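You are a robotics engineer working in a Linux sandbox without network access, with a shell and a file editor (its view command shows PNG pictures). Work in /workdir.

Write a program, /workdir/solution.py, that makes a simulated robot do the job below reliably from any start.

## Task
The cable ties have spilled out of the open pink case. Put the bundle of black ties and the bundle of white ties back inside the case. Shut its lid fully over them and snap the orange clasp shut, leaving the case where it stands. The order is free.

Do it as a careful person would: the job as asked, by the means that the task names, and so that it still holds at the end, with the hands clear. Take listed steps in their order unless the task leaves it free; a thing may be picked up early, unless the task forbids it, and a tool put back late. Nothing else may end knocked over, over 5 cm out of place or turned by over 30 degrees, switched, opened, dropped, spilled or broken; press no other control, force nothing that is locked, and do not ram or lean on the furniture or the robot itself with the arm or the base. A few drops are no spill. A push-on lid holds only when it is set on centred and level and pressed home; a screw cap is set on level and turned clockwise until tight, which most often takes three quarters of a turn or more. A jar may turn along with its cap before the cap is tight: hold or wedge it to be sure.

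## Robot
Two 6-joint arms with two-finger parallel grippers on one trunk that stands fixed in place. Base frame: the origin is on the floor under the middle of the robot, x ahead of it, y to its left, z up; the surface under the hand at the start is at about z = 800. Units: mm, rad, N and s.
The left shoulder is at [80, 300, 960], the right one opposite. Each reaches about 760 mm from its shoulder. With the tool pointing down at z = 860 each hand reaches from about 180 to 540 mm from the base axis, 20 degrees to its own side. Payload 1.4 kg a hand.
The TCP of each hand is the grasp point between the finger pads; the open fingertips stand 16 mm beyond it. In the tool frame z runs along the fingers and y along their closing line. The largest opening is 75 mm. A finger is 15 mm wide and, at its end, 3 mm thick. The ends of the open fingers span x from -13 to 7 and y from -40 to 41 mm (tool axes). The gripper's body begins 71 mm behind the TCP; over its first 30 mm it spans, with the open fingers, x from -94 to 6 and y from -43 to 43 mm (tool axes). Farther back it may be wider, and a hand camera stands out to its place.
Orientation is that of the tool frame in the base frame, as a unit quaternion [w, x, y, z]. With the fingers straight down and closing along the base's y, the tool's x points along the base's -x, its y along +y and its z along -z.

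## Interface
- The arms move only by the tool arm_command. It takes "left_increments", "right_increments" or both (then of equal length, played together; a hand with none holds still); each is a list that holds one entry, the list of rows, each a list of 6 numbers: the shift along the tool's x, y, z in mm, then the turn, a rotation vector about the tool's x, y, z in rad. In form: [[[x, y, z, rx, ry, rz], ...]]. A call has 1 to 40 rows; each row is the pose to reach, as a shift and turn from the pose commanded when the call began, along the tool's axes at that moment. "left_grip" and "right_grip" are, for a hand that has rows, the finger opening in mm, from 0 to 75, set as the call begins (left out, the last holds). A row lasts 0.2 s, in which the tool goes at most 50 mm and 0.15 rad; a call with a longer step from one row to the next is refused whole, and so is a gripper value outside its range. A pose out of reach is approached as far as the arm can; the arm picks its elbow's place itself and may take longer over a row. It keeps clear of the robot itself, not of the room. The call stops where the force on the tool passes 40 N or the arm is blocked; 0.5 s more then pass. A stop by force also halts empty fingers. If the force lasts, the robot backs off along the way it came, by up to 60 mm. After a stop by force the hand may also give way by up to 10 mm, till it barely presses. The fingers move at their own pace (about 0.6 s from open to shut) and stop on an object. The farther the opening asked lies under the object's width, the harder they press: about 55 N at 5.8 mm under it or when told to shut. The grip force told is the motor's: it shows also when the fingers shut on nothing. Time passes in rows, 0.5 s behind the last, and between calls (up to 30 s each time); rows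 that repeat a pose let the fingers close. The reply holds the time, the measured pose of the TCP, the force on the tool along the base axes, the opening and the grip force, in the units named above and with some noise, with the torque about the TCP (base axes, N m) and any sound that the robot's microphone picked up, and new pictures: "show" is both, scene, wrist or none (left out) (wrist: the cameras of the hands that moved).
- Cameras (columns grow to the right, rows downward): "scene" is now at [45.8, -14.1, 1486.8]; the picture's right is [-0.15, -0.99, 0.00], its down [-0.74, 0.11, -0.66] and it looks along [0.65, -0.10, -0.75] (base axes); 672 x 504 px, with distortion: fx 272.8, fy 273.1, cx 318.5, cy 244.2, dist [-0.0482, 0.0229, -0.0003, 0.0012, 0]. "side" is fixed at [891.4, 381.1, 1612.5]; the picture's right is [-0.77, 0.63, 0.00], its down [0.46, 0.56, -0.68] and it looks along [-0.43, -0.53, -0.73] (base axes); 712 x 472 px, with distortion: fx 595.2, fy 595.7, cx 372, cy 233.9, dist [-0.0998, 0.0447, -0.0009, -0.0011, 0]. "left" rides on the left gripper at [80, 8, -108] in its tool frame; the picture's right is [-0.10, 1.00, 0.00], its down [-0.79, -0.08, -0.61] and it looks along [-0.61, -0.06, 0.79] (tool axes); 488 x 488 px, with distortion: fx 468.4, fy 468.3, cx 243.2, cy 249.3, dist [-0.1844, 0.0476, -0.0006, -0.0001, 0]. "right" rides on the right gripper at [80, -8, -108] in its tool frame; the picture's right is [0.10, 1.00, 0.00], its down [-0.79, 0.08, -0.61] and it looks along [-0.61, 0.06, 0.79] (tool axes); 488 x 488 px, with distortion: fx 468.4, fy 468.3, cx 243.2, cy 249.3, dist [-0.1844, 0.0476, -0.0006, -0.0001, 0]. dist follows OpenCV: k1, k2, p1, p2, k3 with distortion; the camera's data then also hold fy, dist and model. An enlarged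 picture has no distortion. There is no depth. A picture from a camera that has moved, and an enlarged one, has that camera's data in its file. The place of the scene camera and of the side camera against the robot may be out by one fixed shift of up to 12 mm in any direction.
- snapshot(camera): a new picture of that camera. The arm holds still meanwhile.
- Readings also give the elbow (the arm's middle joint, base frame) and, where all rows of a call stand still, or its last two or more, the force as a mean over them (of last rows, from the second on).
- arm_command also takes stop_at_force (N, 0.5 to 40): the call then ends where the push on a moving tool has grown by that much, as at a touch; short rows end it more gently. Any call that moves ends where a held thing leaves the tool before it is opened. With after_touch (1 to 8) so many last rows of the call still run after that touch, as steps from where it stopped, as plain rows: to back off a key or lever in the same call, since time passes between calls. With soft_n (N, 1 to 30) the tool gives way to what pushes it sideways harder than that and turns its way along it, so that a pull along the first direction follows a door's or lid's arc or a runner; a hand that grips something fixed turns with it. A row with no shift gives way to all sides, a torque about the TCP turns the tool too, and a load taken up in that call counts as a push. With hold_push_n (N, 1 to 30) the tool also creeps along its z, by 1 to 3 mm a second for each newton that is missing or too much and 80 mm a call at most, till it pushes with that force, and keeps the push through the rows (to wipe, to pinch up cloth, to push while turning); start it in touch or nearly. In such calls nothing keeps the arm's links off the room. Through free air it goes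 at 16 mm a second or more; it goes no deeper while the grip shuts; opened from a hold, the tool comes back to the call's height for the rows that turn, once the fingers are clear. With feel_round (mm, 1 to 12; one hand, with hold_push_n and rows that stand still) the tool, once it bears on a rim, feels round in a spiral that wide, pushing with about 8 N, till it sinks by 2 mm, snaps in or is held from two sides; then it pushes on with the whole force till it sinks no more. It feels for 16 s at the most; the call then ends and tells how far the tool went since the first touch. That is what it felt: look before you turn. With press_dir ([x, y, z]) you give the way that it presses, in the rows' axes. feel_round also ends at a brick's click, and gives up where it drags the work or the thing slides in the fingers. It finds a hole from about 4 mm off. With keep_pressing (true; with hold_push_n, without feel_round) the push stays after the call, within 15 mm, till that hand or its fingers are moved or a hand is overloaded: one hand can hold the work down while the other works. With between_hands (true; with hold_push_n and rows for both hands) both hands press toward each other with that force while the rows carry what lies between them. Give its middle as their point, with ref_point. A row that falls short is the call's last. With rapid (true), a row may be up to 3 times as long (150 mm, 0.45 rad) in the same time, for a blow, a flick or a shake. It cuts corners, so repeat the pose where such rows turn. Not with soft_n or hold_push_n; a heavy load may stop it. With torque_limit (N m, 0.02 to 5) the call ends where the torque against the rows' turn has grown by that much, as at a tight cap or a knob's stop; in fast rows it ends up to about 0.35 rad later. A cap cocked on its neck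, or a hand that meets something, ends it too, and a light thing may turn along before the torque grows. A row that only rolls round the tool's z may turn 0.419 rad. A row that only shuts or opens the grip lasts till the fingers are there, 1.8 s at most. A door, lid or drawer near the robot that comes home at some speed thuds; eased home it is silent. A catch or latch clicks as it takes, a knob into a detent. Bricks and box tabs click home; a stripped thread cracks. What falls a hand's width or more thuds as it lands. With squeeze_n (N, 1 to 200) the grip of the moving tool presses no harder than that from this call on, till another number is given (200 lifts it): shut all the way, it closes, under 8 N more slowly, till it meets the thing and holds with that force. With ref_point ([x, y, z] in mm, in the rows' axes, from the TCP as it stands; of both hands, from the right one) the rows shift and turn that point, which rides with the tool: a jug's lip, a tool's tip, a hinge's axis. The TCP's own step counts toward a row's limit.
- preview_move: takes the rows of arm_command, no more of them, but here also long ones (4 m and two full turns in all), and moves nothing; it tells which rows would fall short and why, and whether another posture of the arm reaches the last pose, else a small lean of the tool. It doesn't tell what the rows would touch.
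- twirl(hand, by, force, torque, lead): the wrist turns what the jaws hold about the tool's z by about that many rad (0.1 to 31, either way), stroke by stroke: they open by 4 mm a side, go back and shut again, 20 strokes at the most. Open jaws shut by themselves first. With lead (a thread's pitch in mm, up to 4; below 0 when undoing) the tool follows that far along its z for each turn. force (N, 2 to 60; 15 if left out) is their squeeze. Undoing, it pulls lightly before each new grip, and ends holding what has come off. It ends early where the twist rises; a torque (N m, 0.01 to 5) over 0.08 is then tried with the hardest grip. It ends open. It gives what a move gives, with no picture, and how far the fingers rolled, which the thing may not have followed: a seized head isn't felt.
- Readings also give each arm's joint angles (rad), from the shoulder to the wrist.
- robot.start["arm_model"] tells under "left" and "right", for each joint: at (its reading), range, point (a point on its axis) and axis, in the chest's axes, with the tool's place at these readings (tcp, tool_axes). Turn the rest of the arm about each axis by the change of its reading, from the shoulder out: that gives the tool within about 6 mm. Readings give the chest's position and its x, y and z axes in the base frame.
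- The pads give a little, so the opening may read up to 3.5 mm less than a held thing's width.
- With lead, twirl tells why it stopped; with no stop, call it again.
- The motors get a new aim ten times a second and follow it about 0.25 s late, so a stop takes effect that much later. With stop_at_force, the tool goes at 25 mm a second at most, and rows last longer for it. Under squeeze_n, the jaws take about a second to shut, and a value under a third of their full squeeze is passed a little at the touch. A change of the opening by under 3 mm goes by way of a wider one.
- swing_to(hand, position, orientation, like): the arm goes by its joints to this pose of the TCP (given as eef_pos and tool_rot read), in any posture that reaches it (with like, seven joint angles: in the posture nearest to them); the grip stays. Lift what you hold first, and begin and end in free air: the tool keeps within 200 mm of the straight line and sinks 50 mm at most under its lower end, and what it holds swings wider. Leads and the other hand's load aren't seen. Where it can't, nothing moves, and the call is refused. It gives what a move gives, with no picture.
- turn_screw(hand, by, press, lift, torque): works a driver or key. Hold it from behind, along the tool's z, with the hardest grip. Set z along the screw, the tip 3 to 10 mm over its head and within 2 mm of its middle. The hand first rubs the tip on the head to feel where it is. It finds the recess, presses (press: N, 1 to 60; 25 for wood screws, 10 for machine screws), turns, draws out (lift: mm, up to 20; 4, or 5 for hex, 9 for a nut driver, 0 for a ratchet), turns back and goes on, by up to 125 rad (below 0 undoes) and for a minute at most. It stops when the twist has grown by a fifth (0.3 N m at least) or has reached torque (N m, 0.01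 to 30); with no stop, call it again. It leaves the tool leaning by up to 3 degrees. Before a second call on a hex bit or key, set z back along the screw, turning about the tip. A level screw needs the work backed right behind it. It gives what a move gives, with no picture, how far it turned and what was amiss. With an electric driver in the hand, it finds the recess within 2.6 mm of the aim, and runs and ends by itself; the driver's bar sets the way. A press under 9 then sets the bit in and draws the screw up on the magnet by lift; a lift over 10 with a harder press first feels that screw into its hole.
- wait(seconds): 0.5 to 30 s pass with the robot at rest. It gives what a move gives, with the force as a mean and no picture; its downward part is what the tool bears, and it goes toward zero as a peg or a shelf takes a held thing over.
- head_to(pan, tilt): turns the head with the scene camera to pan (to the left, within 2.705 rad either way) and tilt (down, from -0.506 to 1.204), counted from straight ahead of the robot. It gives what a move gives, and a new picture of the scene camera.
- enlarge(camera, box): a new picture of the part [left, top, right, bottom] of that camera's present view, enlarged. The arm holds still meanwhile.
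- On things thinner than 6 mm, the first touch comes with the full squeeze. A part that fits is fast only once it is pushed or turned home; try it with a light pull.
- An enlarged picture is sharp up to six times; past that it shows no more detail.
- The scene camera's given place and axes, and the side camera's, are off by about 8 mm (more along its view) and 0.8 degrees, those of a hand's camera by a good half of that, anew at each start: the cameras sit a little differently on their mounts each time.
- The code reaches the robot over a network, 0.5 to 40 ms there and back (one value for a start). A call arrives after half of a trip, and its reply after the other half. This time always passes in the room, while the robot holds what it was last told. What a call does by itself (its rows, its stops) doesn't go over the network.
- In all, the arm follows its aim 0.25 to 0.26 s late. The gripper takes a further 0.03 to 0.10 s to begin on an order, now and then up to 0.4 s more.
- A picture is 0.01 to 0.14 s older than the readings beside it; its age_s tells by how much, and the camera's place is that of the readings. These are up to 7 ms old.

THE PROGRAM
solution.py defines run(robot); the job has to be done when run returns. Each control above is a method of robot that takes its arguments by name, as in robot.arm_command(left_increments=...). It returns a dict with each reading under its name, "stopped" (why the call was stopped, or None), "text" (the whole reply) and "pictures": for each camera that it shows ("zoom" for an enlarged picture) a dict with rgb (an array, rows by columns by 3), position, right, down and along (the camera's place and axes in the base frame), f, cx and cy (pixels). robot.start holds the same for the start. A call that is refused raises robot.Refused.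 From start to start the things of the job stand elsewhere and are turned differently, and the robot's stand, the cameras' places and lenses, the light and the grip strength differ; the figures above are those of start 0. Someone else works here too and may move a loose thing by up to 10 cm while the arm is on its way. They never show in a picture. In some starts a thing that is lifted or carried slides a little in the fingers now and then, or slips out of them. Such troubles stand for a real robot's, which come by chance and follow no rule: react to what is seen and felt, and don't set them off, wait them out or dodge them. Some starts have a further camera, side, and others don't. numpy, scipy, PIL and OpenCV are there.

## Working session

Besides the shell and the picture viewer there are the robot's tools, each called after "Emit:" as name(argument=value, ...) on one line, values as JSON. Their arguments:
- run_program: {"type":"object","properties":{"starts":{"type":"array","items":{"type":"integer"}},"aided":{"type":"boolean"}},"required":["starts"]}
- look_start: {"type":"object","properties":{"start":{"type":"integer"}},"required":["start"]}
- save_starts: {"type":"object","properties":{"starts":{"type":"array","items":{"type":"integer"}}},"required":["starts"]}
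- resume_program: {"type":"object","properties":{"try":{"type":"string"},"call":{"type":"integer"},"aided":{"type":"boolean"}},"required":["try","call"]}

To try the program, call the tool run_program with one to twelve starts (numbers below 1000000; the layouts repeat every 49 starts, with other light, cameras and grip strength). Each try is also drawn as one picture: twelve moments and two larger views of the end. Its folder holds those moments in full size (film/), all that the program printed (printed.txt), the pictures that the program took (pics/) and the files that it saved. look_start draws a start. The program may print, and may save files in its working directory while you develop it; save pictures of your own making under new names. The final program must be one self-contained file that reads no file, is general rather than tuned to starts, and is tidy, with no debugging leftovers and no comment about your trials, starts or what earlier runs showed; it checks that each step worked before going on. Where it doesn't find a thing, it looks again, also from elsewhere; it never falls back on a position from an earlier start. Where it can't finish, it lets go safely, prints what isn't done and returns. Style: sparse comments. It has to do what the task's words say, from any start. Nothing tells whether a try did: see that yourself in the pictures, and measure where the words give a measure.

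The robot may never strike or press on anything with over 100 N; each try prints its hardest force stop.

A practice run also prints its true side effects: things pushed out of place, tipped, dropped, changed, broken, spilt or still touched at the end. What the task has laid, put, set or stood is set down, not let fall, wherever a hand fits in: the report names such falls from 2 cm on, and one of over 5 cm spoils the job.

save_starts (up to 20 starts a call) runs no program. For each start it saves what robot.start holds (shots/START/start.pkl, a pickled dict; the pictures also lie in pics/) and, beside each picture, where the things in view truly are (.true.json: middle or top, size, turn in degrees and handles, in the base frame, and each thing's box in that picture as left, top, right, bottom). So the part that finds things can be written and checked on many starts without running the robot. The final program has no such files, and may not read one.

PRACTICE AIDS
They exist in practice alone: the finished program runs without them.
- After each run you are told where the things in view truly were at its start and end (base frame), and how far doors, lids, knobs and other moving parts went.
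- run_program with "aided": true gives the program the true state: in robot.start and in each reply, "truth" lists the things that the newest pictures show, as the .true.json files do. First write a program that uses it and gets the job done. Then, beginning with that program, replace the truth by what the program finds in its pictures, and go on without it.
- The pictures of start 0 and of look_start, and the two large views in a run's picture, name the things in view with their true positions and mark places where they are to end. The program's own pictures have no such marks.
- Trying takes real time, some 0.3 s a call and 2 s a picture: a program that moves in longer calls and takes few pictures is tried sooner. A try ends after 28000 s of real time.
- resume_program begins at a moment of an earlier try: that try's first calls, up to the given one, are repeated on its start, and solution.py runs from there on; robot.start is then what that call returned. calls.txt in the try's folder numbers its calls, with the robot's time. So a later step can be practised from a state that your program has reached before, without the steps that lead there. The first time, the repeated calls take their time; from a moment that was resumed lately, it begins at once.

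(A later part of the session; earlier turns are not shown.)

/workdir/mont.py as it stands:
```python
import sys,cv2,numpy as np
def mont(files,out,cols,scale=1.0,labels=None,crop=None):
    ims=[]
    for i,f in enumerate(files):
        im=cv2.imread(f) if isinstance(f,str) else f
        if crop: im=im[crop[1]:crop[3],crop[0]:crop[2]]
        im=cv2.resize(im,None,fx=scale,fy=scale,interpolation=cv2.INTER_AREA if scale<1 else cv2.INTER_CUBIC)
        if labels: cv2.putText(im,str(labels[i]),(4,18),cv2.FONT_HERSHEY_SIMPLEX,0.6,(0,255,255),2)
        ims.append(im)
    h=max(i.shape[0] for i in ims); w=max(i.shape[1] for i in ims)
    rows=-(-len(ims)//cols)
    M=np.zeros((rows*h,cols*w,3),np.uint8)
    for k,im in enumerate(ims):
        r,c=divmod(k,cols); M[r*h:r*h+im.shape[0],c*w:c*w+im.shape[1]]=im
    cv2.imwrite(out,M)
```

View /workdir/v/a.png

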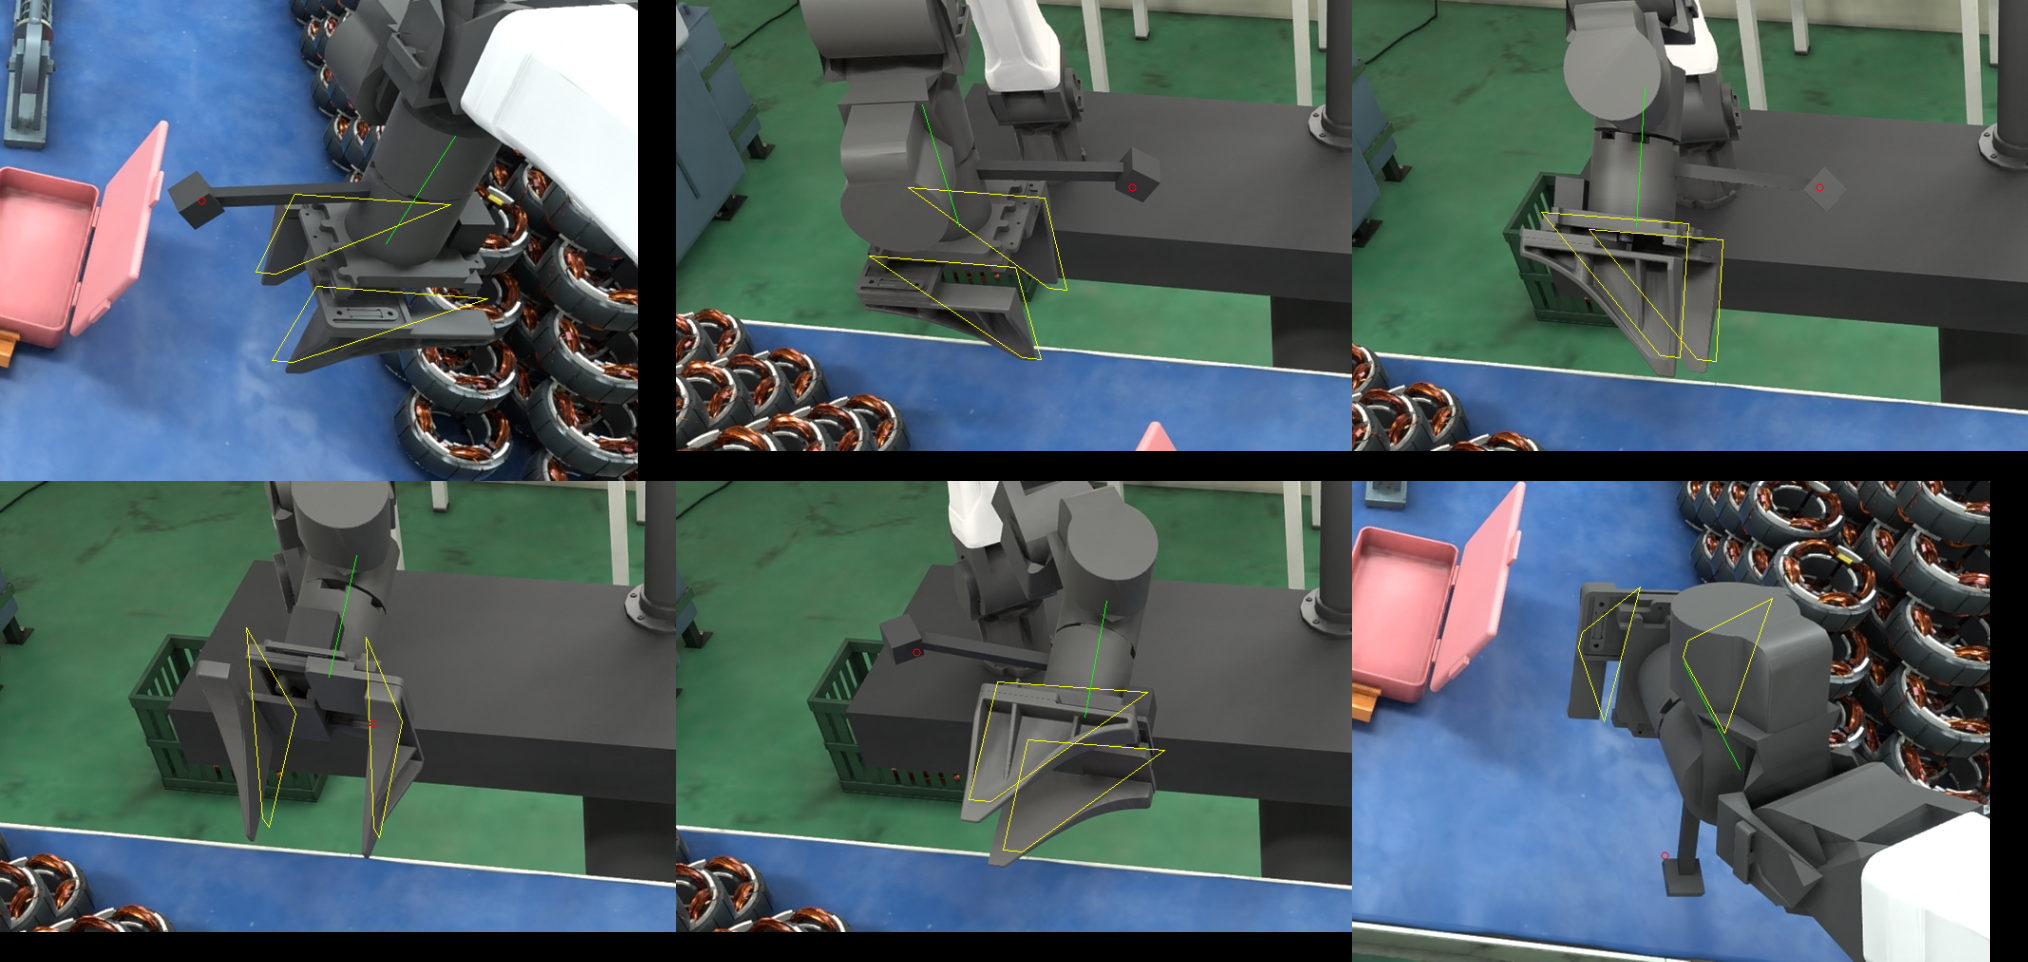

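```bash
cd /workdir; cat > kin.py <<'E'
import numpy as np
from scipy.spatial.transform import Rotation as Rot

TABLE = 800.0
UP = np.array([0.0, 0.0, 1.0])
DOWN_TOOL = np.diag([-1.0, 1.0, -1.0])


def rot(v):
    return Rot.from_rotvec(v).as_matrix()


def rotvec(R):
    return Rot.from_matrix(R).as_rotvec()


def quat_matrix(q):
    return Rot.from_quat([q[1], q[2], q[3], q[0]]).as_matrix()


def unit(v):
    v = np.asarray(v, float)
    return v / np.maximum(np.linalg.norm(v, axis=-1, keepdims=True), 1e-9)


def wrap(a):
    return (a + np.pi) % (2 * np.pi) - np.pi


def dot(a, b):
    return (a * b).sum(-1)


class Kinematics:
    """Closed-form kinematics of one arm, with its lengths taken from the robot's own model."""

    def __init__(self, start, side):
        m = start['arm_model'][side]
        used = [0, 1, 3, 4, 5, 6]
        pts = np.array(m['point'], float)[used] + start['chest position']
        axes = unit(np.array(m['axis'], float)[used])
        at = np.array(m['at'])[used]
        self.low, self.high = np.array(m['range'])[used].T
        self.sign = np.sign(axes[0, 2])
        self.base = np.r_[pts[0, :2], pts[1, 2]]
        self.shoulder = np.linalg.norm(pts[1, :2] - pts[0, :2])
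        self.upper, self.fore = np.linalg.norm(np.diff(pts[1:4], axis=0), axis=1)
        wrist = pts[5] + axes[5] * dot(pts[4] - pts[5], axes[5])
        self.link = np.linalg.norm(wrist - pts[3])
        self.wrist = np.array(m['tool_axes']) @ (wrist - m['tcp'] - start['chest position'])
        self.bend = at[2] - np.arccos(dot(unit(pts[2] - pts[1]), unit(pts[3] - pts[2])))

    def forward(self, q):
        """TCP, tool axes, and the elbow, forearm end and wrist points."""
        q = np.asarray(q, float)
        az = self.sign * q[..., 0]
        out = np.stack([np.cos(az), np.sin(az), 0 * az], -1)
        n = np.cross(UP, out)

        def way(pitch):
            return out * np.sin(pitch)[..., None] + UP * np.cos(pitch)[..., None]

        elbow = self.base + self.shoulder * out + self.upper * way(q[..., 1])
        end = elbow + self.fore * way(q[..., 1] + q[..., 2] - self.bend)
        link = way(q[..., 1] + q[..., 2] + q[..., 3])
        wrist = end + self.link * link
        swing = (self.sign * (q[..., 4] - np.pi / 2))[..., None]
        roll = (self.sign * q[..., 5])[..., None]
        z = link * np.cos(swing) - n * np.sin(swing)
        x0 = np.cross(n, link)
        x = x0 * np.cos(roll) + np.cross(z, x0) * np.sin(roll)
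        R = np.stack([x, np.cross(z, x), z], -1)
        return wrist - R @ self.wrist, R, np.stack([elbow, end, wrist], -2)

    def inverse(self, p, R):
        """Joint angles, and the room (rad) left to the nearest limit; below 0 is out of reach."""
        w = p + R @ self.wrist - self.base
        az = np.arctan2(w[..., 1], w[..., 0])
        out = np.stack([np.cos(az), np.sin(az), 0 * az], -1)
        n = np.cross(UP, out)
        x, z = np.broadcast_to(R[..., 0], w.shape), np.broadcast_to(R[..., 2], w.shape)
        side = np.clip(dot(z, n), -1, 1)
        link = unit(z - n * side[..., None])
        x0 = np.cross(n, link)
        roll = np.arctan2(dot(x, np.cross(z, x0)), dot(x, x0))
        end = w - self.link * link
        r, h = dot(end, out) - self.shoulder, end[..., 2]
        c = (r * r + h * h - self.upper ** 2 - self.fore ** 2) / (2 * self.upper * self.fore)
        elbow = np.arccos(np.clip(c, -1, 1))
        q2 = np.arctan2(r, h) - np.arctan2(self.fore * np.sin(elbow), self.upper + self.fore * np.cos(elbow))
        q3 = elbow + self.bend
        q4 = wrap(np.arctan2(dot(link, out), link[..., 2]) - q2 - q3)
        q = np.stack([self.sign * az, q2, q3, q4, np.pi / 2 - self.sign * np.arcsin(side), self.sign * roll], -1)
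        room = np.minimum(q - self.low, self.high - q).min(-1) - 0.05
        return q, np.minimum(room, np.where(c < 1, elbow, 1 - c) - 0.25)
E
cat > t2.py <<'E'
import pickle,numpy as np
from kin import *
L=pickle.load(open('runs/005_start4/log.pkl','rb'))
for h in('left','right'):
  K=Kinematics(L[0][2],h); print(vars(K))
  for e in L[::3]:
    o=e[2]
    if h+'_joint angles' in o:
        q=np.delete(o[h+'_joint angles'],2)
        p,R,_=K.forward(q); P=np.array(o[h+'_eef_pos']);Q=quat_matrix(o[h+'_tool_rot'])
        print((p-P).round(1),np.degrees(rotvec(R@Q.T)).round(2),(K.inverse(P,Q)[0]-q).round(3),K.inverse(P,Q)[1].round(2))
        if h=='left':break
E
python3 t2.py
cat > dev.py <<'E'
import pickle
def orient(az,tilt,roll,side=0):
    return rot([0,0,az])@rot([0,-tilt,0])@rot([side,0,0])@DOWN_TOOL@rot([0,0,roll])
class Dev:
    def __init__(s,robot):
        s.r=robot; s.last=robot.start; s.log=[('start',None,robot.start)]
        s.cmd={h:s.pose(h) for h in('left','right')}
        s.K={h:Kinematics(robot.start,h) for h in('left','right')} if 'arm_model' in robot.start else None
        s.T={}; s.note(robot.start)
    def note(s,o):
        for t in o.get('truth',[]): s.T[t['name']]=t
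    def call(s,name,**kw):
        o=getattr(s.r,name)(**kw); s.log.append((name,kw,o,dict(s.cmd)))
        if 'left_eef_pos' in o: s.last=o
        s.note(o)
        return o
    def pose(s,h): return np.array(s.last[h+'_eef_pos']),quat_matrix(s.last[h+'_tool_rot'])
    def state(s):
        T=s.T
        return 'case %s %s %s lid %s clasp %s'%(T['pink case']['centre'],T['pink case']['yaw'],T['pink case']['tilt'],T['pink case lid']['now'],T.get('orange case clasp',{}).get('now'))
    def rows(s,h,poses,hold=0,grip=None,**kw):
        p0,R0=s.cmd[h]
        rows=[[float(v) for v in np.r_[R0.T@(p-p0),rotvec(R0.T@R)]] for p,R in poses]
        rows+=[rows[-1]]*hold
        kw[h+'_increments']=[rows]
        if grip is not None: kw[h+'_grip']=grip
        p,R=s.cmd[h]=poses[-1]
        o=s.call('arm_command',**kw)
        pm,Rm=s.pose(h)
        extra={k:v for k,v in o.items() if k not in s.r.start and k not in('truth','pictures') and 'mean force' not in k and 'allow a turn' not in k}
        print(len(s.log)-1,h[0],'t',o['time_s'],'cmd',p.round(1),'err',(pm-p).round(1),'rot',np.degrees(rotvec(Rm@R.T)).round(1),'F',o.get(h+'_mean force',o[h+'_contact_force']),'gap',o[h+'_finger_gap'],o['stopped'] or '',extra or '',s.state() if s.T else '')
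        return o
    def move(s,h,p,R=None,step=30,**kw):
        p0,R0=s.cmd[h]; p=np.array(p,float); R=R0 if R is None else R
        d=p-p0; w=rotvec(R0.T@R)
        n=int(max(1,np.ceil(np.linalg.norm(d)/step),np.ceil(np.linalg.norm(w)/0.13)))
        return s.rows(h,[(p0+d*(i+1)/n,R0@rot(w*(i+1)/n)) for i in range(n)],**kw)
    def jmove(s,h,p,R,**kw):
        K=s.K[h]; q0,_=K.inverse(*s.cmd[h]); q1,room=K.inverse(np.array(p,float),R)
        if room<0: print('unreachable',p,room,q1); return None
        for n in range(1,38):
            P,Q,_=K.forward(np.linspace(q0,q1,n+1))
            if np.linalg.norm(np.diff(P,axis=0),axis=1).max()<40 and max(np.linalg.norm(rotvec(a.T@b)) for a,b in zip(Q,Q[1:]))<0.14: break
        return s.rows(h,list(zip(P[1:],Q[1:])),**kw)
    def zoom(s,cam,X,r):
        p=s.r.start['pictures'][cam]
        d=np.array(X)-p['position']; z=d@p['along']
        u,v=p['cx']+p['f']*(d@p['right'])/z, p['cy']+p['f']*(d@p['down'])/z
        h=r*p['f']/z; H,W=p['rgb'].shape[:2]
        b=[int(np.clip(u-h,0,W-9)),int(np.clip(v-h,0,H-9)),int(np.clip(u+h,9,W)),int(np.clip(v+h,9,H))]
        return s.call('enlarge',camera=cam,box=b)
    def save(s): pickle.dump(s.log,open('log.pkl','wb'))
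E
cat > exp2.py <<'E'
def run(robot):
    D=Dev(robot)
    c=np.array(D.T['pink case']['centre']); yaw=np.radians(D.T['pink case']['yaw'])
    for cam in('scene','side'): D.zoom(cam,c+[0,0,30],130)
    rng=np.random.default_rng(1)
    for h in('right','left'):
        K=D.K[h]; p0,R0=D.cmd[h]
        D.move(h,p0+[0,0,90],hold=0)
        az=np.arctan2(*(c-K.base)[[1,0]])
        home=K.base*[1,1,0]+[330,0,1050]
        D.jmove(h,home,orient(0,0.5,0))
        n=0
        for tilt,roll,side in ((.2,0,0),(.5,0,0),(.5,.8,0),(.7,1.57,0),(.5,1.57,.4),(.5,0,.5),(.5,0,-.5),(.5,-.8,0),(.7,-1.57,0),(.4,-1.57,-.4),(.3,0,0)):
            R=orient(az,tilt,roll,side)
            for dist in (150,170,200,230,260):
                p=c+[0,0,20]-R@np.array([-0.61,0,0.79])*dist*.6-R[:,2]*dist*.45
                low=min(p[2],(p+R@[80,0,-108])[2],(p+R@[0,40,16])[2],(p+R@[0,-40,16])[2])
                if low>975 and K.inverse(p,R)[1]>0.03: break
            else: print('skip',tilt,roll,side); continue
            D.jmove(h,p,R,hold=2,show='wrist',grip=75 if n%3 else 40); n+=1
        D.jmove(h,home,orient(0,0.5,0))
    D.save()
E
cat kin.py dev.py exp2.py > solution.py
```

```text
{'low': array([-2.58309, -1.53589,  0.03491, -1.53589,  0.03491, -2.05949]), 'high': array([3.01942, 2.05949, 3.05433, 1.53589, 3.10669, 2.05949]), 'sign': np.float64(-1.0), 'base': array([ 60. , 300. , 959.9]), 'shoulder': np.float64(20.000249998437518), 'upper': np.float64(263.99094681446934), 'fore': np.float64(252.238200913343), 'link': np.float64(73.93958935779183), 'wrist': array([-4.40520415e+01,  3.35608817e-02, -1.66314820e+02]), 'bend': np.float64(0.24026729684286496)}
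[ 0.1  0.3 -0.1] [ 0.07  0.02 -0.  ] [ 0.    -0.001  0.001 -0.    -0.001  0.   ] 0.44
{'low': array([-2.58309, -1.53589,  0.03491, -1.53589,  0.03491, -2.05949]), 'high': array([3.01942, 2.05949, 3.05433, 1.53589, 3.10669, 2.05949]), 'sign': np.float64(1.0), 'base': array([  60. , -300. ,  959.9]), 'shoulder': np.float64(20.000249998437518), 'upper': np.float64(264.03738371677593), 'fore': np.float64(252.1859829570232), 'link': np.float64(74.02966251922793), 'wrist': array([-4.40734570e+01,  7.13938332e-03, -1.66330840e+02]), 'bend': np.float64(0.24017624442327135)}
[-0.2 -0.5 -0.4] [ 0.05 -0.03 -0.12] [ 0.002  0.001 -0.003  0.002  0.001 -0.   ] 0.44
[ 0.  -0.1 -0.2] [ 0.07 -0.01 -0.12] [ 0.001  0.001 -0.003  0.002  0.001 -0.001] -0.0
[-0.2  0.1 -0. ] [-0.06  0.01  0.09] [-0.001  0.    -0.    -0.    -0.001  0.001] 0.06
[-0.4  0.6 -0.8] [-0.08  0.06  0.14] [-0.002 -0.001 -0.002  0.001 -0.     0.001] 0.25
[ 0.  -0.3 -0. ] [ 0.01  0.01 -0.03] [ 0.001  0.    -0.    -0.     0.001 -0.   ] 0.51
[ 0.3 -0.2  0. ] [ 0.05 -0.01 -0.03] [ 0.001 -0.     0.     0.001  0.001 -0.   ] 0.43
[-0.4 -0.2 -0.8] [-0.1   0.11  0.  ] [-0.    -0.    -0.003  0.001 -0.001 -0.   ] 0.36
[-0.4  0.2 -0.2] [ 0.06 -0.01  0.1 ] [-0.001  0.002 -0.003  0.002  0.001  0.001] 0.57
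[ 0.2  0.1 -0.1] [-0.11  0.05 -0.07] [-0.001 -0.002  0.003 -0.002 -0.002 -0.001] 0.78
[0.2 0.1 0. ] [ 0.02 -0.02 -0.02] [ 0. -0.  0.  0.  0. -0.] 1.08
[ 0.4 -0.3 -0.1] [ 0.02 -0.15 -0.01] [ 0.001  0.001 -0.003  0.004 -0.001  0.001] 0.52
```

Emit:
run_program(starts=[4,24,46], aided=true)

```text
start 4: the program ran to its end; ended at 49 s after 23 calls; force stops 0; side effects: none; picture: runs/006_start4/film.png
truly, at the start (base frame, mm): black cable tie bundle middle [414.0, 81.0, 806.0], turned 67.0 degrees; pink case middle [576.0, -12.0, 818.0], turned 169.0 degrees; white cable tie bundle middle [574.0, 127.0, 806.0], turned -38.0 degrees; pink case lid middle [560.0, -93.0, 889.0], turned to 110.0 degrees (shut 0.0, open 110.0); orange case clasp middle [466.0, 9.0, 815.0], turned to 70.0 degrees (shut 0.0, open 70.0); green pen middle [342.0, 317.0, 804.0], turned -110.0 degrees; wound stator middle [420.0, -379.0, 824.0], turned 178.0 degrees; wound stator middle [464.0, -380.0, 861.0], turned -92.0 degrees; wound stator middle [508.0, -379.0, 898.0], turned 179.0 degrees; wound stator middle [508.0, -380.0, 824.0], turned -89.0 degrees; wound stator middle [419.0, -471.0, 861.0], turned -88.0 degrees; wound stator middle [552.0, -379.0, 861.0], turned 179.0 degrees; wound stator middle [552.0, -381.0, 935.0], turned 180.0 degrees; wound stator middle [375.0, -472.0, 824.0], turned 179.0 degrees; wound stator middle [463.0, -472.0, 898.0], turned -180.0 degrees; wound stator middle [463.0, -472.0, 824.0], turned 179.0 degrees
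truly, at the end (base frame, mm): black cable tie bundle middle [414.0, 81.0, 806.0], turned 67.0 degrees; pink case middle [576.0, -12.0, 818.0], turned 169.0 degrees; white cable tie bundle middle [574.0, 127.0, 806.0], turned -38.0 degrees; pink case lid middle [560.0, -93.0, 889.0], turned to 110.0 degrees (shut 0.0, open 110.0); orange case clasp middle [466.0, 9.0, 815.0], turned to 70.0 degrees (shut 0.0, open 70.0); wound stator middle [508.0, -379.0, 898.0], turned 179.0 degrees; wound stator middle [464.0, -380.0, 861.0], turned -92.0 degrees; wound stator middle [552.0, -381.0, 935.0], turned 180.0 degrees; wound stator middle [420.0, -379.0, 824.0], turned 178.0 degrees; wound stator middle [507.0, -471.0, 935.0], turned 179.0 degrees; wound stator middle [463.0, -472.0, 898.0], turned -180.0 degrees; wound stator middle [551.0, -471.0, 972.0], turned 179.0 degrees; green pen middle [342.0, 317.0, 804.0], turned -110.0 degrees; wound stator middle [419.0, -471.0, 861.0], turned -88.0 degrees; wound stator middle [552.0, -379.0, 861.0], turned 179.0 degrees; wound stator middle [508.0, -380.0, 824.0], turned -89.0 degrees
truly, parts that move: pink case lid turns from 0 (shut) to 110 (open) degrees: 110 at the start, 110 to 110 on the way, 110 at the end; orange case clasp turns from 0 (shut) to 70 (open) degrees: 70 at the start, 70 to 70 on the way, 70 at the end; black-grip vice lever turns from 0 (shut) to 100 (open) degrees: 0 at the start, 0 to 0 on the way, 0 at the end
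.4] F [5.24, 1.63, 2.06] gap 75.1   case [576.0, -12.0, 818.0] 169.0 0 lid 110.0 clasp 70.0
10 r t 17.8 cmd [ 487.2 -170.5 1021.7] err [ 0.   1.  -3.7] rot [-0.2  0.5 -0. ] F [5.28, 2.59, 2.41] gap 75.1   case [576.0, -12.0, 818.0] 169.0 0 lid 110.0 clasp 70.0
11 r t 19.6 cmd [ 506.2  -45.8 1021. ] err [-1.8  0.3 -1.1] rot [ 0.5 -0.   0.3] F [-4.93, -4.97, -3.31] gap 39.8   case [576.0, -12.0, 818.0] 169.0 0 lid 110.0 clasp 70.0
12 r t 23.0 cmd [467.2 -72.7 992.9] err [ 0.7  0.8 -6.6] rot [-0.5  0.5  0.4] F [2.93, 1.95, 0.04] gap 75.0   case [576.0, -12.0, 818.0] 169.0 0 lid 110.0 clasp 70.0
13 r t 25.2 cmd [ 390. -300. 1050.] err [0.6 2.2 0.6] rot [-0.1  0.4  0.6] F [6.2, 1.1, 4.0] gap 75.0   case [576.0, -12.0, 818.0] 169.0 0 lid 110.0 clasp 70.0
14 l t 26.3 cmd [397.6 297.7 975.3] err [ 0.1 -0.9 -4.9] rot [ 0.   0.8 -0.1] F [3.0, 0.6, -0.1] gap 74.9   case [576.0, -12.0, 818.0] 169.0 0 lid 110.0 clasp 70.0
15 l t 27.8 cmd [ 390.  300. 1050.] err [ 1.5 -0.9 -0.7] rot [ 0.1  0.6 -0.2] F [5.1, 0.5, 4.0] gap 74.9   case [576.0, -12.0, 818.0] 169.0 0 lid 110.0 clasp 70.0
skip 0.2 0 0
16 l t 30.0 cmd [ 406.    90.8 1003.2] err [-4.1  2.  -1.1] rot [-0.1  0.7 -0. ] F [-4.38, 2.55, -2.71] gap 40.1   case [576.0, -12.0, 818.0] 169.0 0 lid 110.0 clasp 70.0
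17 l t 32.1 cmd [ 463.   136.1 1017. ] err [-2.2 -0.1  1.7] rot [-0.1 -0.3  0.3] F [-5.44, 2.06, -3.44] gap 74.7   case [576.0, -12.0, 818.0] 169.0 0 lid 110.0 clasp 70.0
18 l t 34.3 cmd [ 492.7  149.5 1021.7] err [ 0.4 -0.1 -3.1] rot [0.6 0.7 0.1] F [4.7, -2.81, 2.2] gap 74.7   case [576.0, -12.0, 818.0] 169.0 0 lid 110.0 clasp 70.0
19 l t 36.1 cmd [ 492.1   33.4 1012.4] err [-0.1 -1.3  3.3] rot [-0.7 -0.  -0.5] F [-5.15, 5.55, -2.98] gap 40.1   case [576.0, -12.0, 818.0] 169.0 0 lid 110.0 clasp 70.0
skip 0.5 0 0.5
skip 0.5 0 -0.5
20 l t 40.7 cmd [ 392.3   19.3 1017. ] err [ 0.7  0.1 -4.1] rot [ 0.8  0.2 -0.4] F [3.93, -3.09, 1.43] gap 75.3   case [576.0, -12.0, 818.0] 169.0 0 lid 110.0 clasp 70.0
21 l t 42.9 cmd [ 394.3  -13.3 1021.7] err [ 1.   0.1 -4.1] rot [ 0.6  0.7 -0.3] F [4.24, -2.16, 1.52] gap 75.3   case [576.0, -12.0, 818.0] 169.0 0 lid 110.0 clasp 70.0
skip 0.4 -1.57 -0.4
22 l t 46.3 cmd [469.4  52.4 992.9] err [ 0.7 -0.5  1.4] rot [ 0.  -0.4  0.2] F [-0.04, -0.44, 0.88] gap 39.8   case [576.0, -12.0, 818.0] 169.0 0 lid 110.0 clasp 70.0
23 l t 48.5 cmd [ 390.  300. 1050.] err [ 1.8 -1.6 -0.9] rot [ 0.4  0.4 -0. ] F [4.7, -0.2, 4.3] gap 39.8   case [576.0, -12.0, 818.0] 169.0 0 lid 110.0 clasp 70.0

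start 24: the program ran to its end; ended at 50 s after 24 calls; force stops 0; side effects: none; picture: runs/006_start24/film.png
truly, at the start (base frame, mm): black cable tie bundle middle [387.0, 140.0, 806.0], turned 37.0 degrees; pink case middle [528.0, -28.0, 818.0], turned -39.0 degrees; white cable tie bundle middle [590.0, 131.0, 806.0], turned -173.0 degrees; pink case lid middle [580.0, 36.0, 889.0], turned to 110.0 degrees (shut 0.0, open 110.0); orange case clasp middle [616.0, -98.0, 815.0], turned to 70.0 degrees (shut 0.0, open 70.0); wound stator middle [420.0, -329.0, 824.0], turned 178.0 degrees; wound stator middle [464.0, -330.0, 861.0], turned -92.0 degrees; green pen middle [342.0, 327.0, 804.0], turned -110.0 degrees; wound stator middle [508.0, -329.0, 898.0], turned 179.0 degrees; wound stator middle [419.0, -421.0, 861.0], turned -88.0 degrees; wound stator middle [508.0, -330.0, 824.0], turned -89.0 degrees; wound stator middle [375.0, -422.0, 824.0], turned 179.0 degrees; wound stator middle [463.0, -422.0, 898.0], turned -180.0 degrees; wound stator middle [463.0, -422.0, 824.0], turned 179.0 degrees; wound stator middle [552.0, -329.0, 861.0], turned 179.0 degrees; wound stator middle [552.0, -331.0, 935.0], turned 180.0 degrees
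truly, at the end (base frame, mm): black cable tie bundle middle [387.0, 140.0, 806.0], turned 37.0 degrees; pink case middle [528.0, -28.0, 818.0], turned -39.0 degrees; white cable tie bundle middle [590.0, 131.0, 806.0], turned -173.0 degrees; pink case lid middle [580.0, 36.0, 889.0], turned to 110.0 degrees (shut 0.0, open 110.0); orange case clasp middle [616.0, -98.0, 815.0], turned to 70.0 degrees (shut 0.0, open 70.0); wound stator middle [508.0, -329.0, 898.0], turned 179.0 degrees; wound stator middle [552.0, -331.0, 935.0], turned 180.0 degrees; wound stator middle [464.0, -330.0, 861.0], turned -92.0 degrees; wound stator middle [507.0, -421.0, 935.0], turned 179.0 degrees; wound stator middle [463.0, -422.0, 898.0], turned -180.0 degrees; wound stator middle [551.0, -421.0, 972.0], turned 179.0 degrees; wound stator middle [419.0, -421.0, 861.0], turned -88.0 degrees; wound stator middle [420.0, -329.0, 824.0], turned 178.0 degrees; wound stator middle [595.0, -422.0, 1009.0], turned -180.0 degrees; wound stator middle [552.0, -329.0, 861.0], turned 179.0 degrees; wound stator middle [551.0, -422.0, 898.0], turned -180.0 degrees
truly, parts that move: pink case lid turns from 0 (shut) to 110 (open) degrees: 110 at the start, 110 to 110 on the way, 110 at the end; orange case clasp turns from 0 (shut) to 70 (open) degrees: 70 at the start, 70 to 70 on the way, 70 at the end
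 ] rot [-0.1  0.5 -0.3] F [3.3, 2.18, 2.19] gap 74.8   case [528.0, -28.0, 818.0] -39.0 0 lid 110.0 clasp 70.0
11 r t 19.3 cmd [ 458.8  -63.  1021. ] err [-1.4 -0.6  1.9] rot [ 0.7 -0.2  0.3] F [-3.88, -4.91, -2.61] gap 39.9   case [528.0, -28.0, 818.0] -39.0 0 lid 110.0 clasp 70.0
12 r t 22.6 cmd [420.3 -90.6 992.9] err [ 2.2  1.5 -4.4] rot [-0.7  0.2  0.5] F [2.23, 1.91, 0.32] gap 75.0   case [528.0, -28.0, 818.0] -39.0 0 lid 110.0 clasp 70.0
13 r t 24.7 cmd [ 390. -300. 1050.] err [ 0.8  0.7 -0.4] rot [-0.3  0.6  0.5] F [5.6, -0.4, 4.3] gap 75.0   case [528.0, -28.0, 818.0] -39.0 0 lid 110.0 clasp 70.0
14 l t 25.9 cmd [396.6 297.2 975.5] err [-1.2 -0.3 -6.6] rot [ 0.   0.9 -0. ] F [0.1, 1.0, -2.0] gap 74.7   case [528.0, -28.0, 818.0] -39.0 0 lid 110.0 clasp 70.0
15 l t 27.2 cmd [ 390.  300. 1050.] err [ 0.9 -1.4  0.2] rot [-0.2  0.2 -0.1] F [3.6, -0.7, 3.2] gap 74.7   case [528.0, -28.0, 818.0] -39.0 0 lid 110.0 clasp 70.0
skip 0.2 0 0
16 l t 29.4 cmd [ 365.3   86.  1003.2] err [-1.1  0.1  3.4] rot [-0.2 -0.3 -0.1] F [0.35, -0.65, 1.77] gap 40.0   case [528.0, -28.0, 818.0] -39.0 0 lid 110.0 clasp 70.0
17 l t 31.5 cmd [ 425.2  127.4 1017. ] err [-0.6  0.1  1.3] rot [-0.1 -0.6  0.1] F [-5.09, 1.7, -3.5] gap 74.9   case [528.0, -28.0, 818.0] -39.0 0 lid 110.0 clasp 70.0
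18 l t 33.7 cmd [ 455.8  138.8 1021.7] err [ 0.2 -0.4 -2.3] rot [0.4 0.6 0.3] F [4.4, -2.84, 2.39] gap 74.9   case [528.0, -28.0, 818.0] -39.0 0 lid 110.0 clasp 70.0
19 l t 35.5 cmd [ 447.3   23.  1012.4] err [-1.1  0.4  0.8] rot [-0.2  0.1 -0.3] F [-3.26, 5.09, -2.95] gap 40.0   case [528.0, -28.0, 818.0] -39.0 0 lid 110.0 clasp 70.0
skip 0.5 0 0.5
skip 0.5 0 -0.5
20 l t 40.1 cmd [ 346.9   15.6 1017. ] err [ 1.1 -0.6 -2.4] rot [ 0.6  0.2 -0.3] F [2.86, -3.08, 1.33] gap 75.1   case [528.0, -28.0, 818.0] -39.0 0 lid 110.0 clasp 70.0
21 l t 42.2 cmd [ 346.6  -17.1 1021.7] err [ 0.8 -0.3 -2.6] rot [ 0.4  0.4 -0.1] F [4.37, -3.07, 2.3] gap 75.1   case [528.0, -28.0, 818.0] -39.0 0 lid 110.0 clasp 70.0
22 l t 44.0 cmd [ 467.2   20.2 1021. ] err [0.6 1.7 1.9] rot [ 0.4 -0.2  0.7] F [-6.29, 2.24, -3.16] gap 40.0   case [528.0, -28.0, 818.0] -39.0 0 lid 110.0 clasp 70.0
23 l t 47.4 cmd [426.   43.5 992.9] err [ 1.4 -0.9 -6.2] rot [-0.1  1.   0.3] F [2.42, -1.54, -0.35] gap 75.0   case [528.0, -28.0, 818.0] -39.0 0 lid 110.0 clasp 70.0
24 l t 49.6 cmd [ 390.  300. 1050.] err [ 0.4 -1.6  0.4] rot [ 0.1  0.4 -0.1] F [0.3, -0.9, 0.1] gap 75.0   case [528.0, -28.0, 818.0] -39.0 0 lid 110.0 clasp 70.0

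start 46: the program ran to its end; ended at 46 s after 23 calls; force stops 0; side effects: none; picture: runs/006_start46/film.png
truly, at the start (base frame, mm): black cable tie bundle middle [372.0, 24.0, 806.0], turned 43.0 degrees; pink case middle [547.0, -126.0, 818.0], turned -89.0 degrees; white cable tie bundle middle [530.0, 24.0, 806.0], turned 22.0 degrees; pink case lid middle [630.0, -126.0, 889.0], turned to 110.0 degrees (shut 0.0, open 110.0); orange case clasp middle [548.0, -238.0, 815.0], turned to 70.0 degrees (shut 0.0, open 70.0); wound stator middle [420.0, -329.0, 824.0], turned 178.0 degrees; wound stator middle [464.0, -330.0, 861.0], turned -92.0 degrees; green pen middle [342.0, 258.0, 804.0], turned -110.0 degrees; wound stator middle [508.0, -329.0, 898.0], turned 179.0 degrees; wound stator middle [419.0, -421.0, 861.0], turned -88.0 degrees; wound stator middle [508.0, -330.0, 824.0], turned -89.0 degrees; wound stator middle [375.0, -422.0, 824.0], turned 179.0 degrees; wound stator middle [463.0, -422.0, 898.0], turned -180.0 degrees; wound stator middle [463.0, -422.0, 824.0], turned 179.0 degrees; wound stator middle [552.0, -329.0, 861.0], turned 179.0 degrees; wound stator middle [507.0, -423.0, 861.0], turned 178.0 degrees
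truly, at the end (base frame, mm): black cable tie bundle middle [372.0, 24.0, 806.0], turned 43.0 degrees; pink case middle [547.0, -126.0, 818.0], turned -89.0 degrees; white cable tie bundle middle [530.0, 24.0, 806.0], turned 22.0 degrees; pink case lid middle [630.0, -126.0, 889.0], turned to 110.0 degrees (shut 0.0, open 110.0); orange case clasp middle [548.0, -238.0, 815.0], turned to 70.0 degrees (shut 0.0, open 70.0); wound stator middle [508.0, -329.0, 898.0], turned 179.0 degrees; wound stator middle [552.0, -331.0, 935.0], turned 180.0 degrees; wound stator middle [507.0, -421.0, 935.0], turned 179.0 degrees; wound stator middle [464.0, -330.0, 861.0], turned -92.0 degrees; wound stator middle [463.0, -422.0, 898.0], turned -180.0 degrees; wound stator middle [551.0, -421.0, 972.0], turned 179.0 degrees; wound stator middle [419.0, -421.0, 861.0], turned -88.0 degrees; wound stator middle [420.0, -329.0, 824.0], turned 178.0 degrees; wound stator middle [595.0, -422.0, 1009.0], turned -180.0 degrees; green pen middle [342.0, 258.0, 804.0], turned -110.0 degrees; wound stator middle [552.0, -329.0, 861.0], turned 179.0 degrees
truly, parts that move: pink case lid turns from 0 (shut) to 110 (open) degrees: 110 at the start, 110 to 110 on the way, 110 at the end; orange case clasp turns from 0 (shut) to 70 (open) degrees: 70 at the start, 70 to 70 on the way, 70 at the end
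lid 110.0 clasp 70.0
skip 0.5 0 0.5
skip 0.5 0 -0.5
10 r t 16.8 cmd [ 406.7 -248.6 1017. ] err [ 2.   0.1 -0.9] rot [ 0.2  0.1 -0. ] F [3.27, 0.18, 1.66] gap 75.0   case [547.0, -126.0, 818.0] -89.0 0 lid 110.0 clasp 70.0
11 r t 18.9 cmd [ 433.2 -267.7 1021.7] err [ 0.   0.1 -1.5] rot [-0.   0.3 -0.3] F [4.12, 1.29, 2.14] gap 40.0   case [547.0, -126.0, 818.0] -89.0 0 lid 110.0 clasp 70.0
12 r t 20.7 cmd [ 472.5 -147.8 1021. ] err [-2.  -0.1  0.3] rot [ 0.1 -0.2  0.3] F [-3.27, -2.34, -1.96] gap 74.9   case [547.0, -126.0, 818.0] -89.0 0 lid 110.0 clasp 70.0
13 r t 24.0 cmd [ 429.7 -167.9  992.9] err [ 1.6  1.6 -2.6] rot [-0.3  0.3  0.2] F [6.24, 3.15, 2.09] gap 74.9   case [547.0, -126.0, 818.0] -89.0 0 lid 110.0 clasp 70.0
14 r t 25.4 cmd [ 390.  -299.9 1050. ] err [1.6 1.8 0.4] rot [ 0.1 -0.2 -0.2] F [4.0, 0.7, 2.4] gap 74.9   case [547.0, -126.0, 818.0] -89.0 0 lid 110.0 clasp 70.0
15 l t 26.5 cmd [396.7 299.5 976.5] err [-1.4 -0.2 -3.6] rot [0. 1. 0.] F [0.7, 0.4, -1.6] gap 75.0   case [547.0, -126.0, 818.0] -89.0 0 lid 110.0 clasp 70.0
16 l t 27.9 cmd [ 390.   300.1 1050. ] err [ 0.4 -0.4  0.2] rot [-0.1  0.3 -0.1] F [3.8, -0.5, 4.7] gap 75.0   case [547.0, -126.0, 818.0] -89.0 0 lid 110.0 clasp 70.0
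skip 0.2 0 0
17 l t 30.6 cmd [ 397.5    4.8 1003.2] err [-0.6  2.2  1.6] rot [-0.   0.2 -0.1] F [-3.53, 2.86, -2.05] gap 39.9   case [547.0, -126.0, 818.0] -89.0 0 lid 110.0 clasp 70.0
18 l t 32.7 cmd [ 461.5   39.5 1017. ] err [-2.3 -0.7  3.1] rot [-0.  -0.1  0.4] F [-1.81, 1.09, -0.69] gap 74.9   case [547.0, -126.0, 818.0] -89.0 0 lid 110.0 clasp 70.0
19 l t 34.9 cmd [ 493.1   47.6 1021.7] err [-0.4 -1.3 -4. ] rot [ 0.4  0.4 -0. ] F [2.29, -2.57, 0.39] gap 74.9   case [547.0, -126.0, 818.0] -89.0 0 lid 110.0 clasp 70.0
20 l t 36.6 cmd [ 472.3  -66.7 1012.4] err [-1.8 -0.1  0.5] rot [-0.5  0.1 -0.5] F [-3.43, 5.14, -2.16] gap 39.9   case [547.0, -126.0, 818.0] -89.0 0 lid 110.0 clasp 70.0
skip 0.5 0 0.5
skip 0.5 0 -0.5
21 l t 41.2 cmd [ 371.6  -63.2 1017. ] err [ 0.2 -1.8 -5. ] rot [ 0.9  0.4 -0.2] F [5.73, -6.73, 3.53] gap 75.0   case [547.0, -126.0, 818.0] -89.0 0 lid 110.0 clasp 70.0
22 l t 43.4 cmd [ 367.8  -95.7 1021.7] err [ 1.   0.4 -4.6] rot [ 0.7  0.5 -0.2] F [2.61, -1.99, 0.71] gap 75.0   case [547.0, -126.0, 818.0] -89.0 0 lid 110.0 clasp 70.0
skip 0.4 -1.57 -0.4
skip 0.3 0 0
23 l t 46.1 cmd [ 390.   300.1 1050. ] err [ 3.8  0.2 -1.9] rot [ 0.1 -0.2  0.3] F [5.7, -1.6, 4.4] gap 75.0   case [547.0, -126.0, 818.0] -89.0 0 lid 110.0 clasp 70.0
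```

```bash
cd /workdir; ls runs; d=$(ls -d runs/*start4/ | tail -1); cut -c1-150 $d/printed.txt;  python3 -c "
from mont import *
import glob
F=[f for f in sorted(glob.glob('$d/pics/*.png')) if ('left' in f or 'right' in f) and '000' not in f]
mont(F,'v/a.png',6,0.62)
"
```

```text
004_start20
004_start4
005_start4
006_start24
006_start4
006_start46
3 r t 1.4 cmd [ 398.4 -299.8  974.7] err [-1.2  0.8 -6.1] rot [-0.   0.8  0.1] F [1.1, -0.2, -1.4] gap 74.8   case [576.0, -12.0, 818.0] 169.0 0 lid 1
4 r t 2.7 cmd [ 390. -300. 1050.] err [ 0.8  0.9 -1.1] rot [0.1 0.2 0.1] F [4.9, 0.2, 3.6] gap 74.8   case [576.0, -12.0, 818.0] 169.0 0 lid 110.0 cla
skip 0.2 0 0
5 r t 4.9 cmd [ 402.5 -108.8 1003.2] err [-3.9 -2.3 -1.6] rot [ 0.   0.1 -0.4] F [-3.95, -1.93, -1.96] gap 39.9   case [576.0, -12.0, 818.0] 169.0 0 l
6 r t 7.1 cmd [ 391.4  -36.9 1017. ] err [-0.6 -1.5  1.3] rot [ 0.4 -0.2  0.1] F [-4.38, -3.93, -3.09] gap 75.0   case [576.0, -12.0, 818.0] 169.0 0 l
7 r t 9.3 cmd [ 394.4   -4.4 1021.7] err [ 0.6 -0.6 -1.7] rot [-0.5  0.3  0.3] F [4.27, 2.79, 1.84] gap 75.0   case [576.0, -12.0, 818.0] 169.0 0 lid 
8 r t 11.0 cmd [ 495.   -62.4 1012.4] err [-0.6  0.4  2.7] rot [ 0.1 -0.5 -0.2] F [-7.28, -1.1, -2.85] gap 39.9   case [576.0, -12.0, 818.0] 169.0 0 l
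skip 0.5 0 0.5
skip 0.5 0 -0.5
9 r t 15.7 cmd [ 457.9 -156.1 1017. ] err [ 0.2 -0.5 -3.2] rot [-0.   0.5 -0.4] F [5.24, 1.63, 2.06] gap 75.1   case [576.0, -12.0, 818.0] 169.0 0 lid
10 r t 17.8 cmd [ 487.2 -170.5 1021.7] err [ 0.   1.  -3.7] rot [-0.2  0.5 -0. ] F [5.28, 2.59, 2.41] gap 75.1   case [576.0, -12.0, 818.0] 169.0 0 li
11 r t 19.6 cmd [ 506.2  -45.8 1021. ] err [-1.8  0.3 -1.1] rot [ 0.5 -0.   0.3] F [-4.93, -4.97, -3.31] gap 39.8   case [576.0, -12.0, 818.0] 169.0 0
12 r t 23.0 cmd [467.2 -72.7 992.9] err [ 0.7  0.8 -6.6] rot [-0.5  0.5  0.4] F [2.93, 1.95, 0.04] gap 75.0   case [576.0, -12.0, 818.0] 169.0 0 lid 1
13 r t 25.2 cmd [ 390. -300. 1050.] err [0.6 2.2 0.6] rot [-0.1  0.4  0.6] F [6.2, 1.1, 4.0] gap 75.0   case [576.0, -12.0, 818.0] 169.0 0 lid 110.0 c
14 l t 26.3 cmd [397.6 297.7 975.3] err [ 0.1 -0.9 -4.9] rot [ 0.   0.8 -0.1] F [3.0, 0.6, -0.1] gap 74.9   case [576.0, -12.0, 818.0] 169.0 0 lid 110
15 l t 27.8 cmd [ 390.  300. 1050.] err [ 1.5 -0.9 -0.7] rot [ 0.1  0.6 -0.2] F [5.1, 0.5, 4.0] gap 74.9   case [576.0, -12.0, 818.0] 169.0 0 lid 110.
skip 0.2 0 0
16 l t 30.0 cmd [ 406.    90.8 1003.2] err [-4.1  2.  -1.1] rot [-0.1  0.7 -0. ] F [-4.38, 2.55, -2.71] gap 40.1   case [576.0, -12.0, 818.0] 169.0 0 
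17 l t 32.1 cmd [ 463.   136.1 1017. ] err [-2.2 -0.1  1.7] rot [-0.1 -0.3  0.3] F [-5.44, 2.06, -3.44] gap 74.7   case [576.0, -12.0, 818.0] 169.0 0 
18 l t 34.3 cmd [ 492.7  149.5 1021.7] err [ 0.4 -0.1 -3.1] rot [0.6 0.7 0.1] F [4.7, -2.81, 2.2] gap 74.7   case [576.0, -12.0, 818.0] 169.0 0 lid 11
19 l t 36.1 cmd [ 492.1   33.4 1012.4] err [-0.1 -1.3  3.3] rot [-0.7 -0.  -0.5] F [-5.15, 5.55, -2.98] gap 40.1   case [576.0, -12.0, 818.0] 169.0 0 
skip 0.5 0 0.5
skip 0.5 0 -0.5
20 l t 40.7 cmd [ 392.3   19.3 1017. ] err [ 0.7  0.1 -4.1] rot [ 0.8  0.2 -0.4] F [3.93, -3.09, 1.43] gap 75.3   case [576.0, -12.0, 818.0] 169.0 0 l
21 l t 42.9 cmd [ 394.3  -13.3 1021.7] err [ 1.   0.1 -4.1] rot [ 0.6  0.7 -0.3] F [4.24, -2.16, 1.52] gap 75.3   case [576.0, -12.0, 818.0] 169.0 0 l
skip 0.4 -1.57 -0.4
22 l t 46.3 cmd [469.4  52.4 992.9] err [ 0.7 -0.5  1.4] rot [ 0.  -0.4  0.2] F [-0.04, -0.44, 0.88] gap 39.8   case [576.0, -12.0, 818.0] 169.0 0 lid
23 l t 48.5 cmd [ 390.  300. 1050.] err [ 1.8 -1.6 -0.9] rot [ 0.4  0.4 -0. ] F [4.7, -0.2, 4.3] gap 39.8   case [576.0, -12.0, 818.0] 169.0 0 lid 110
```

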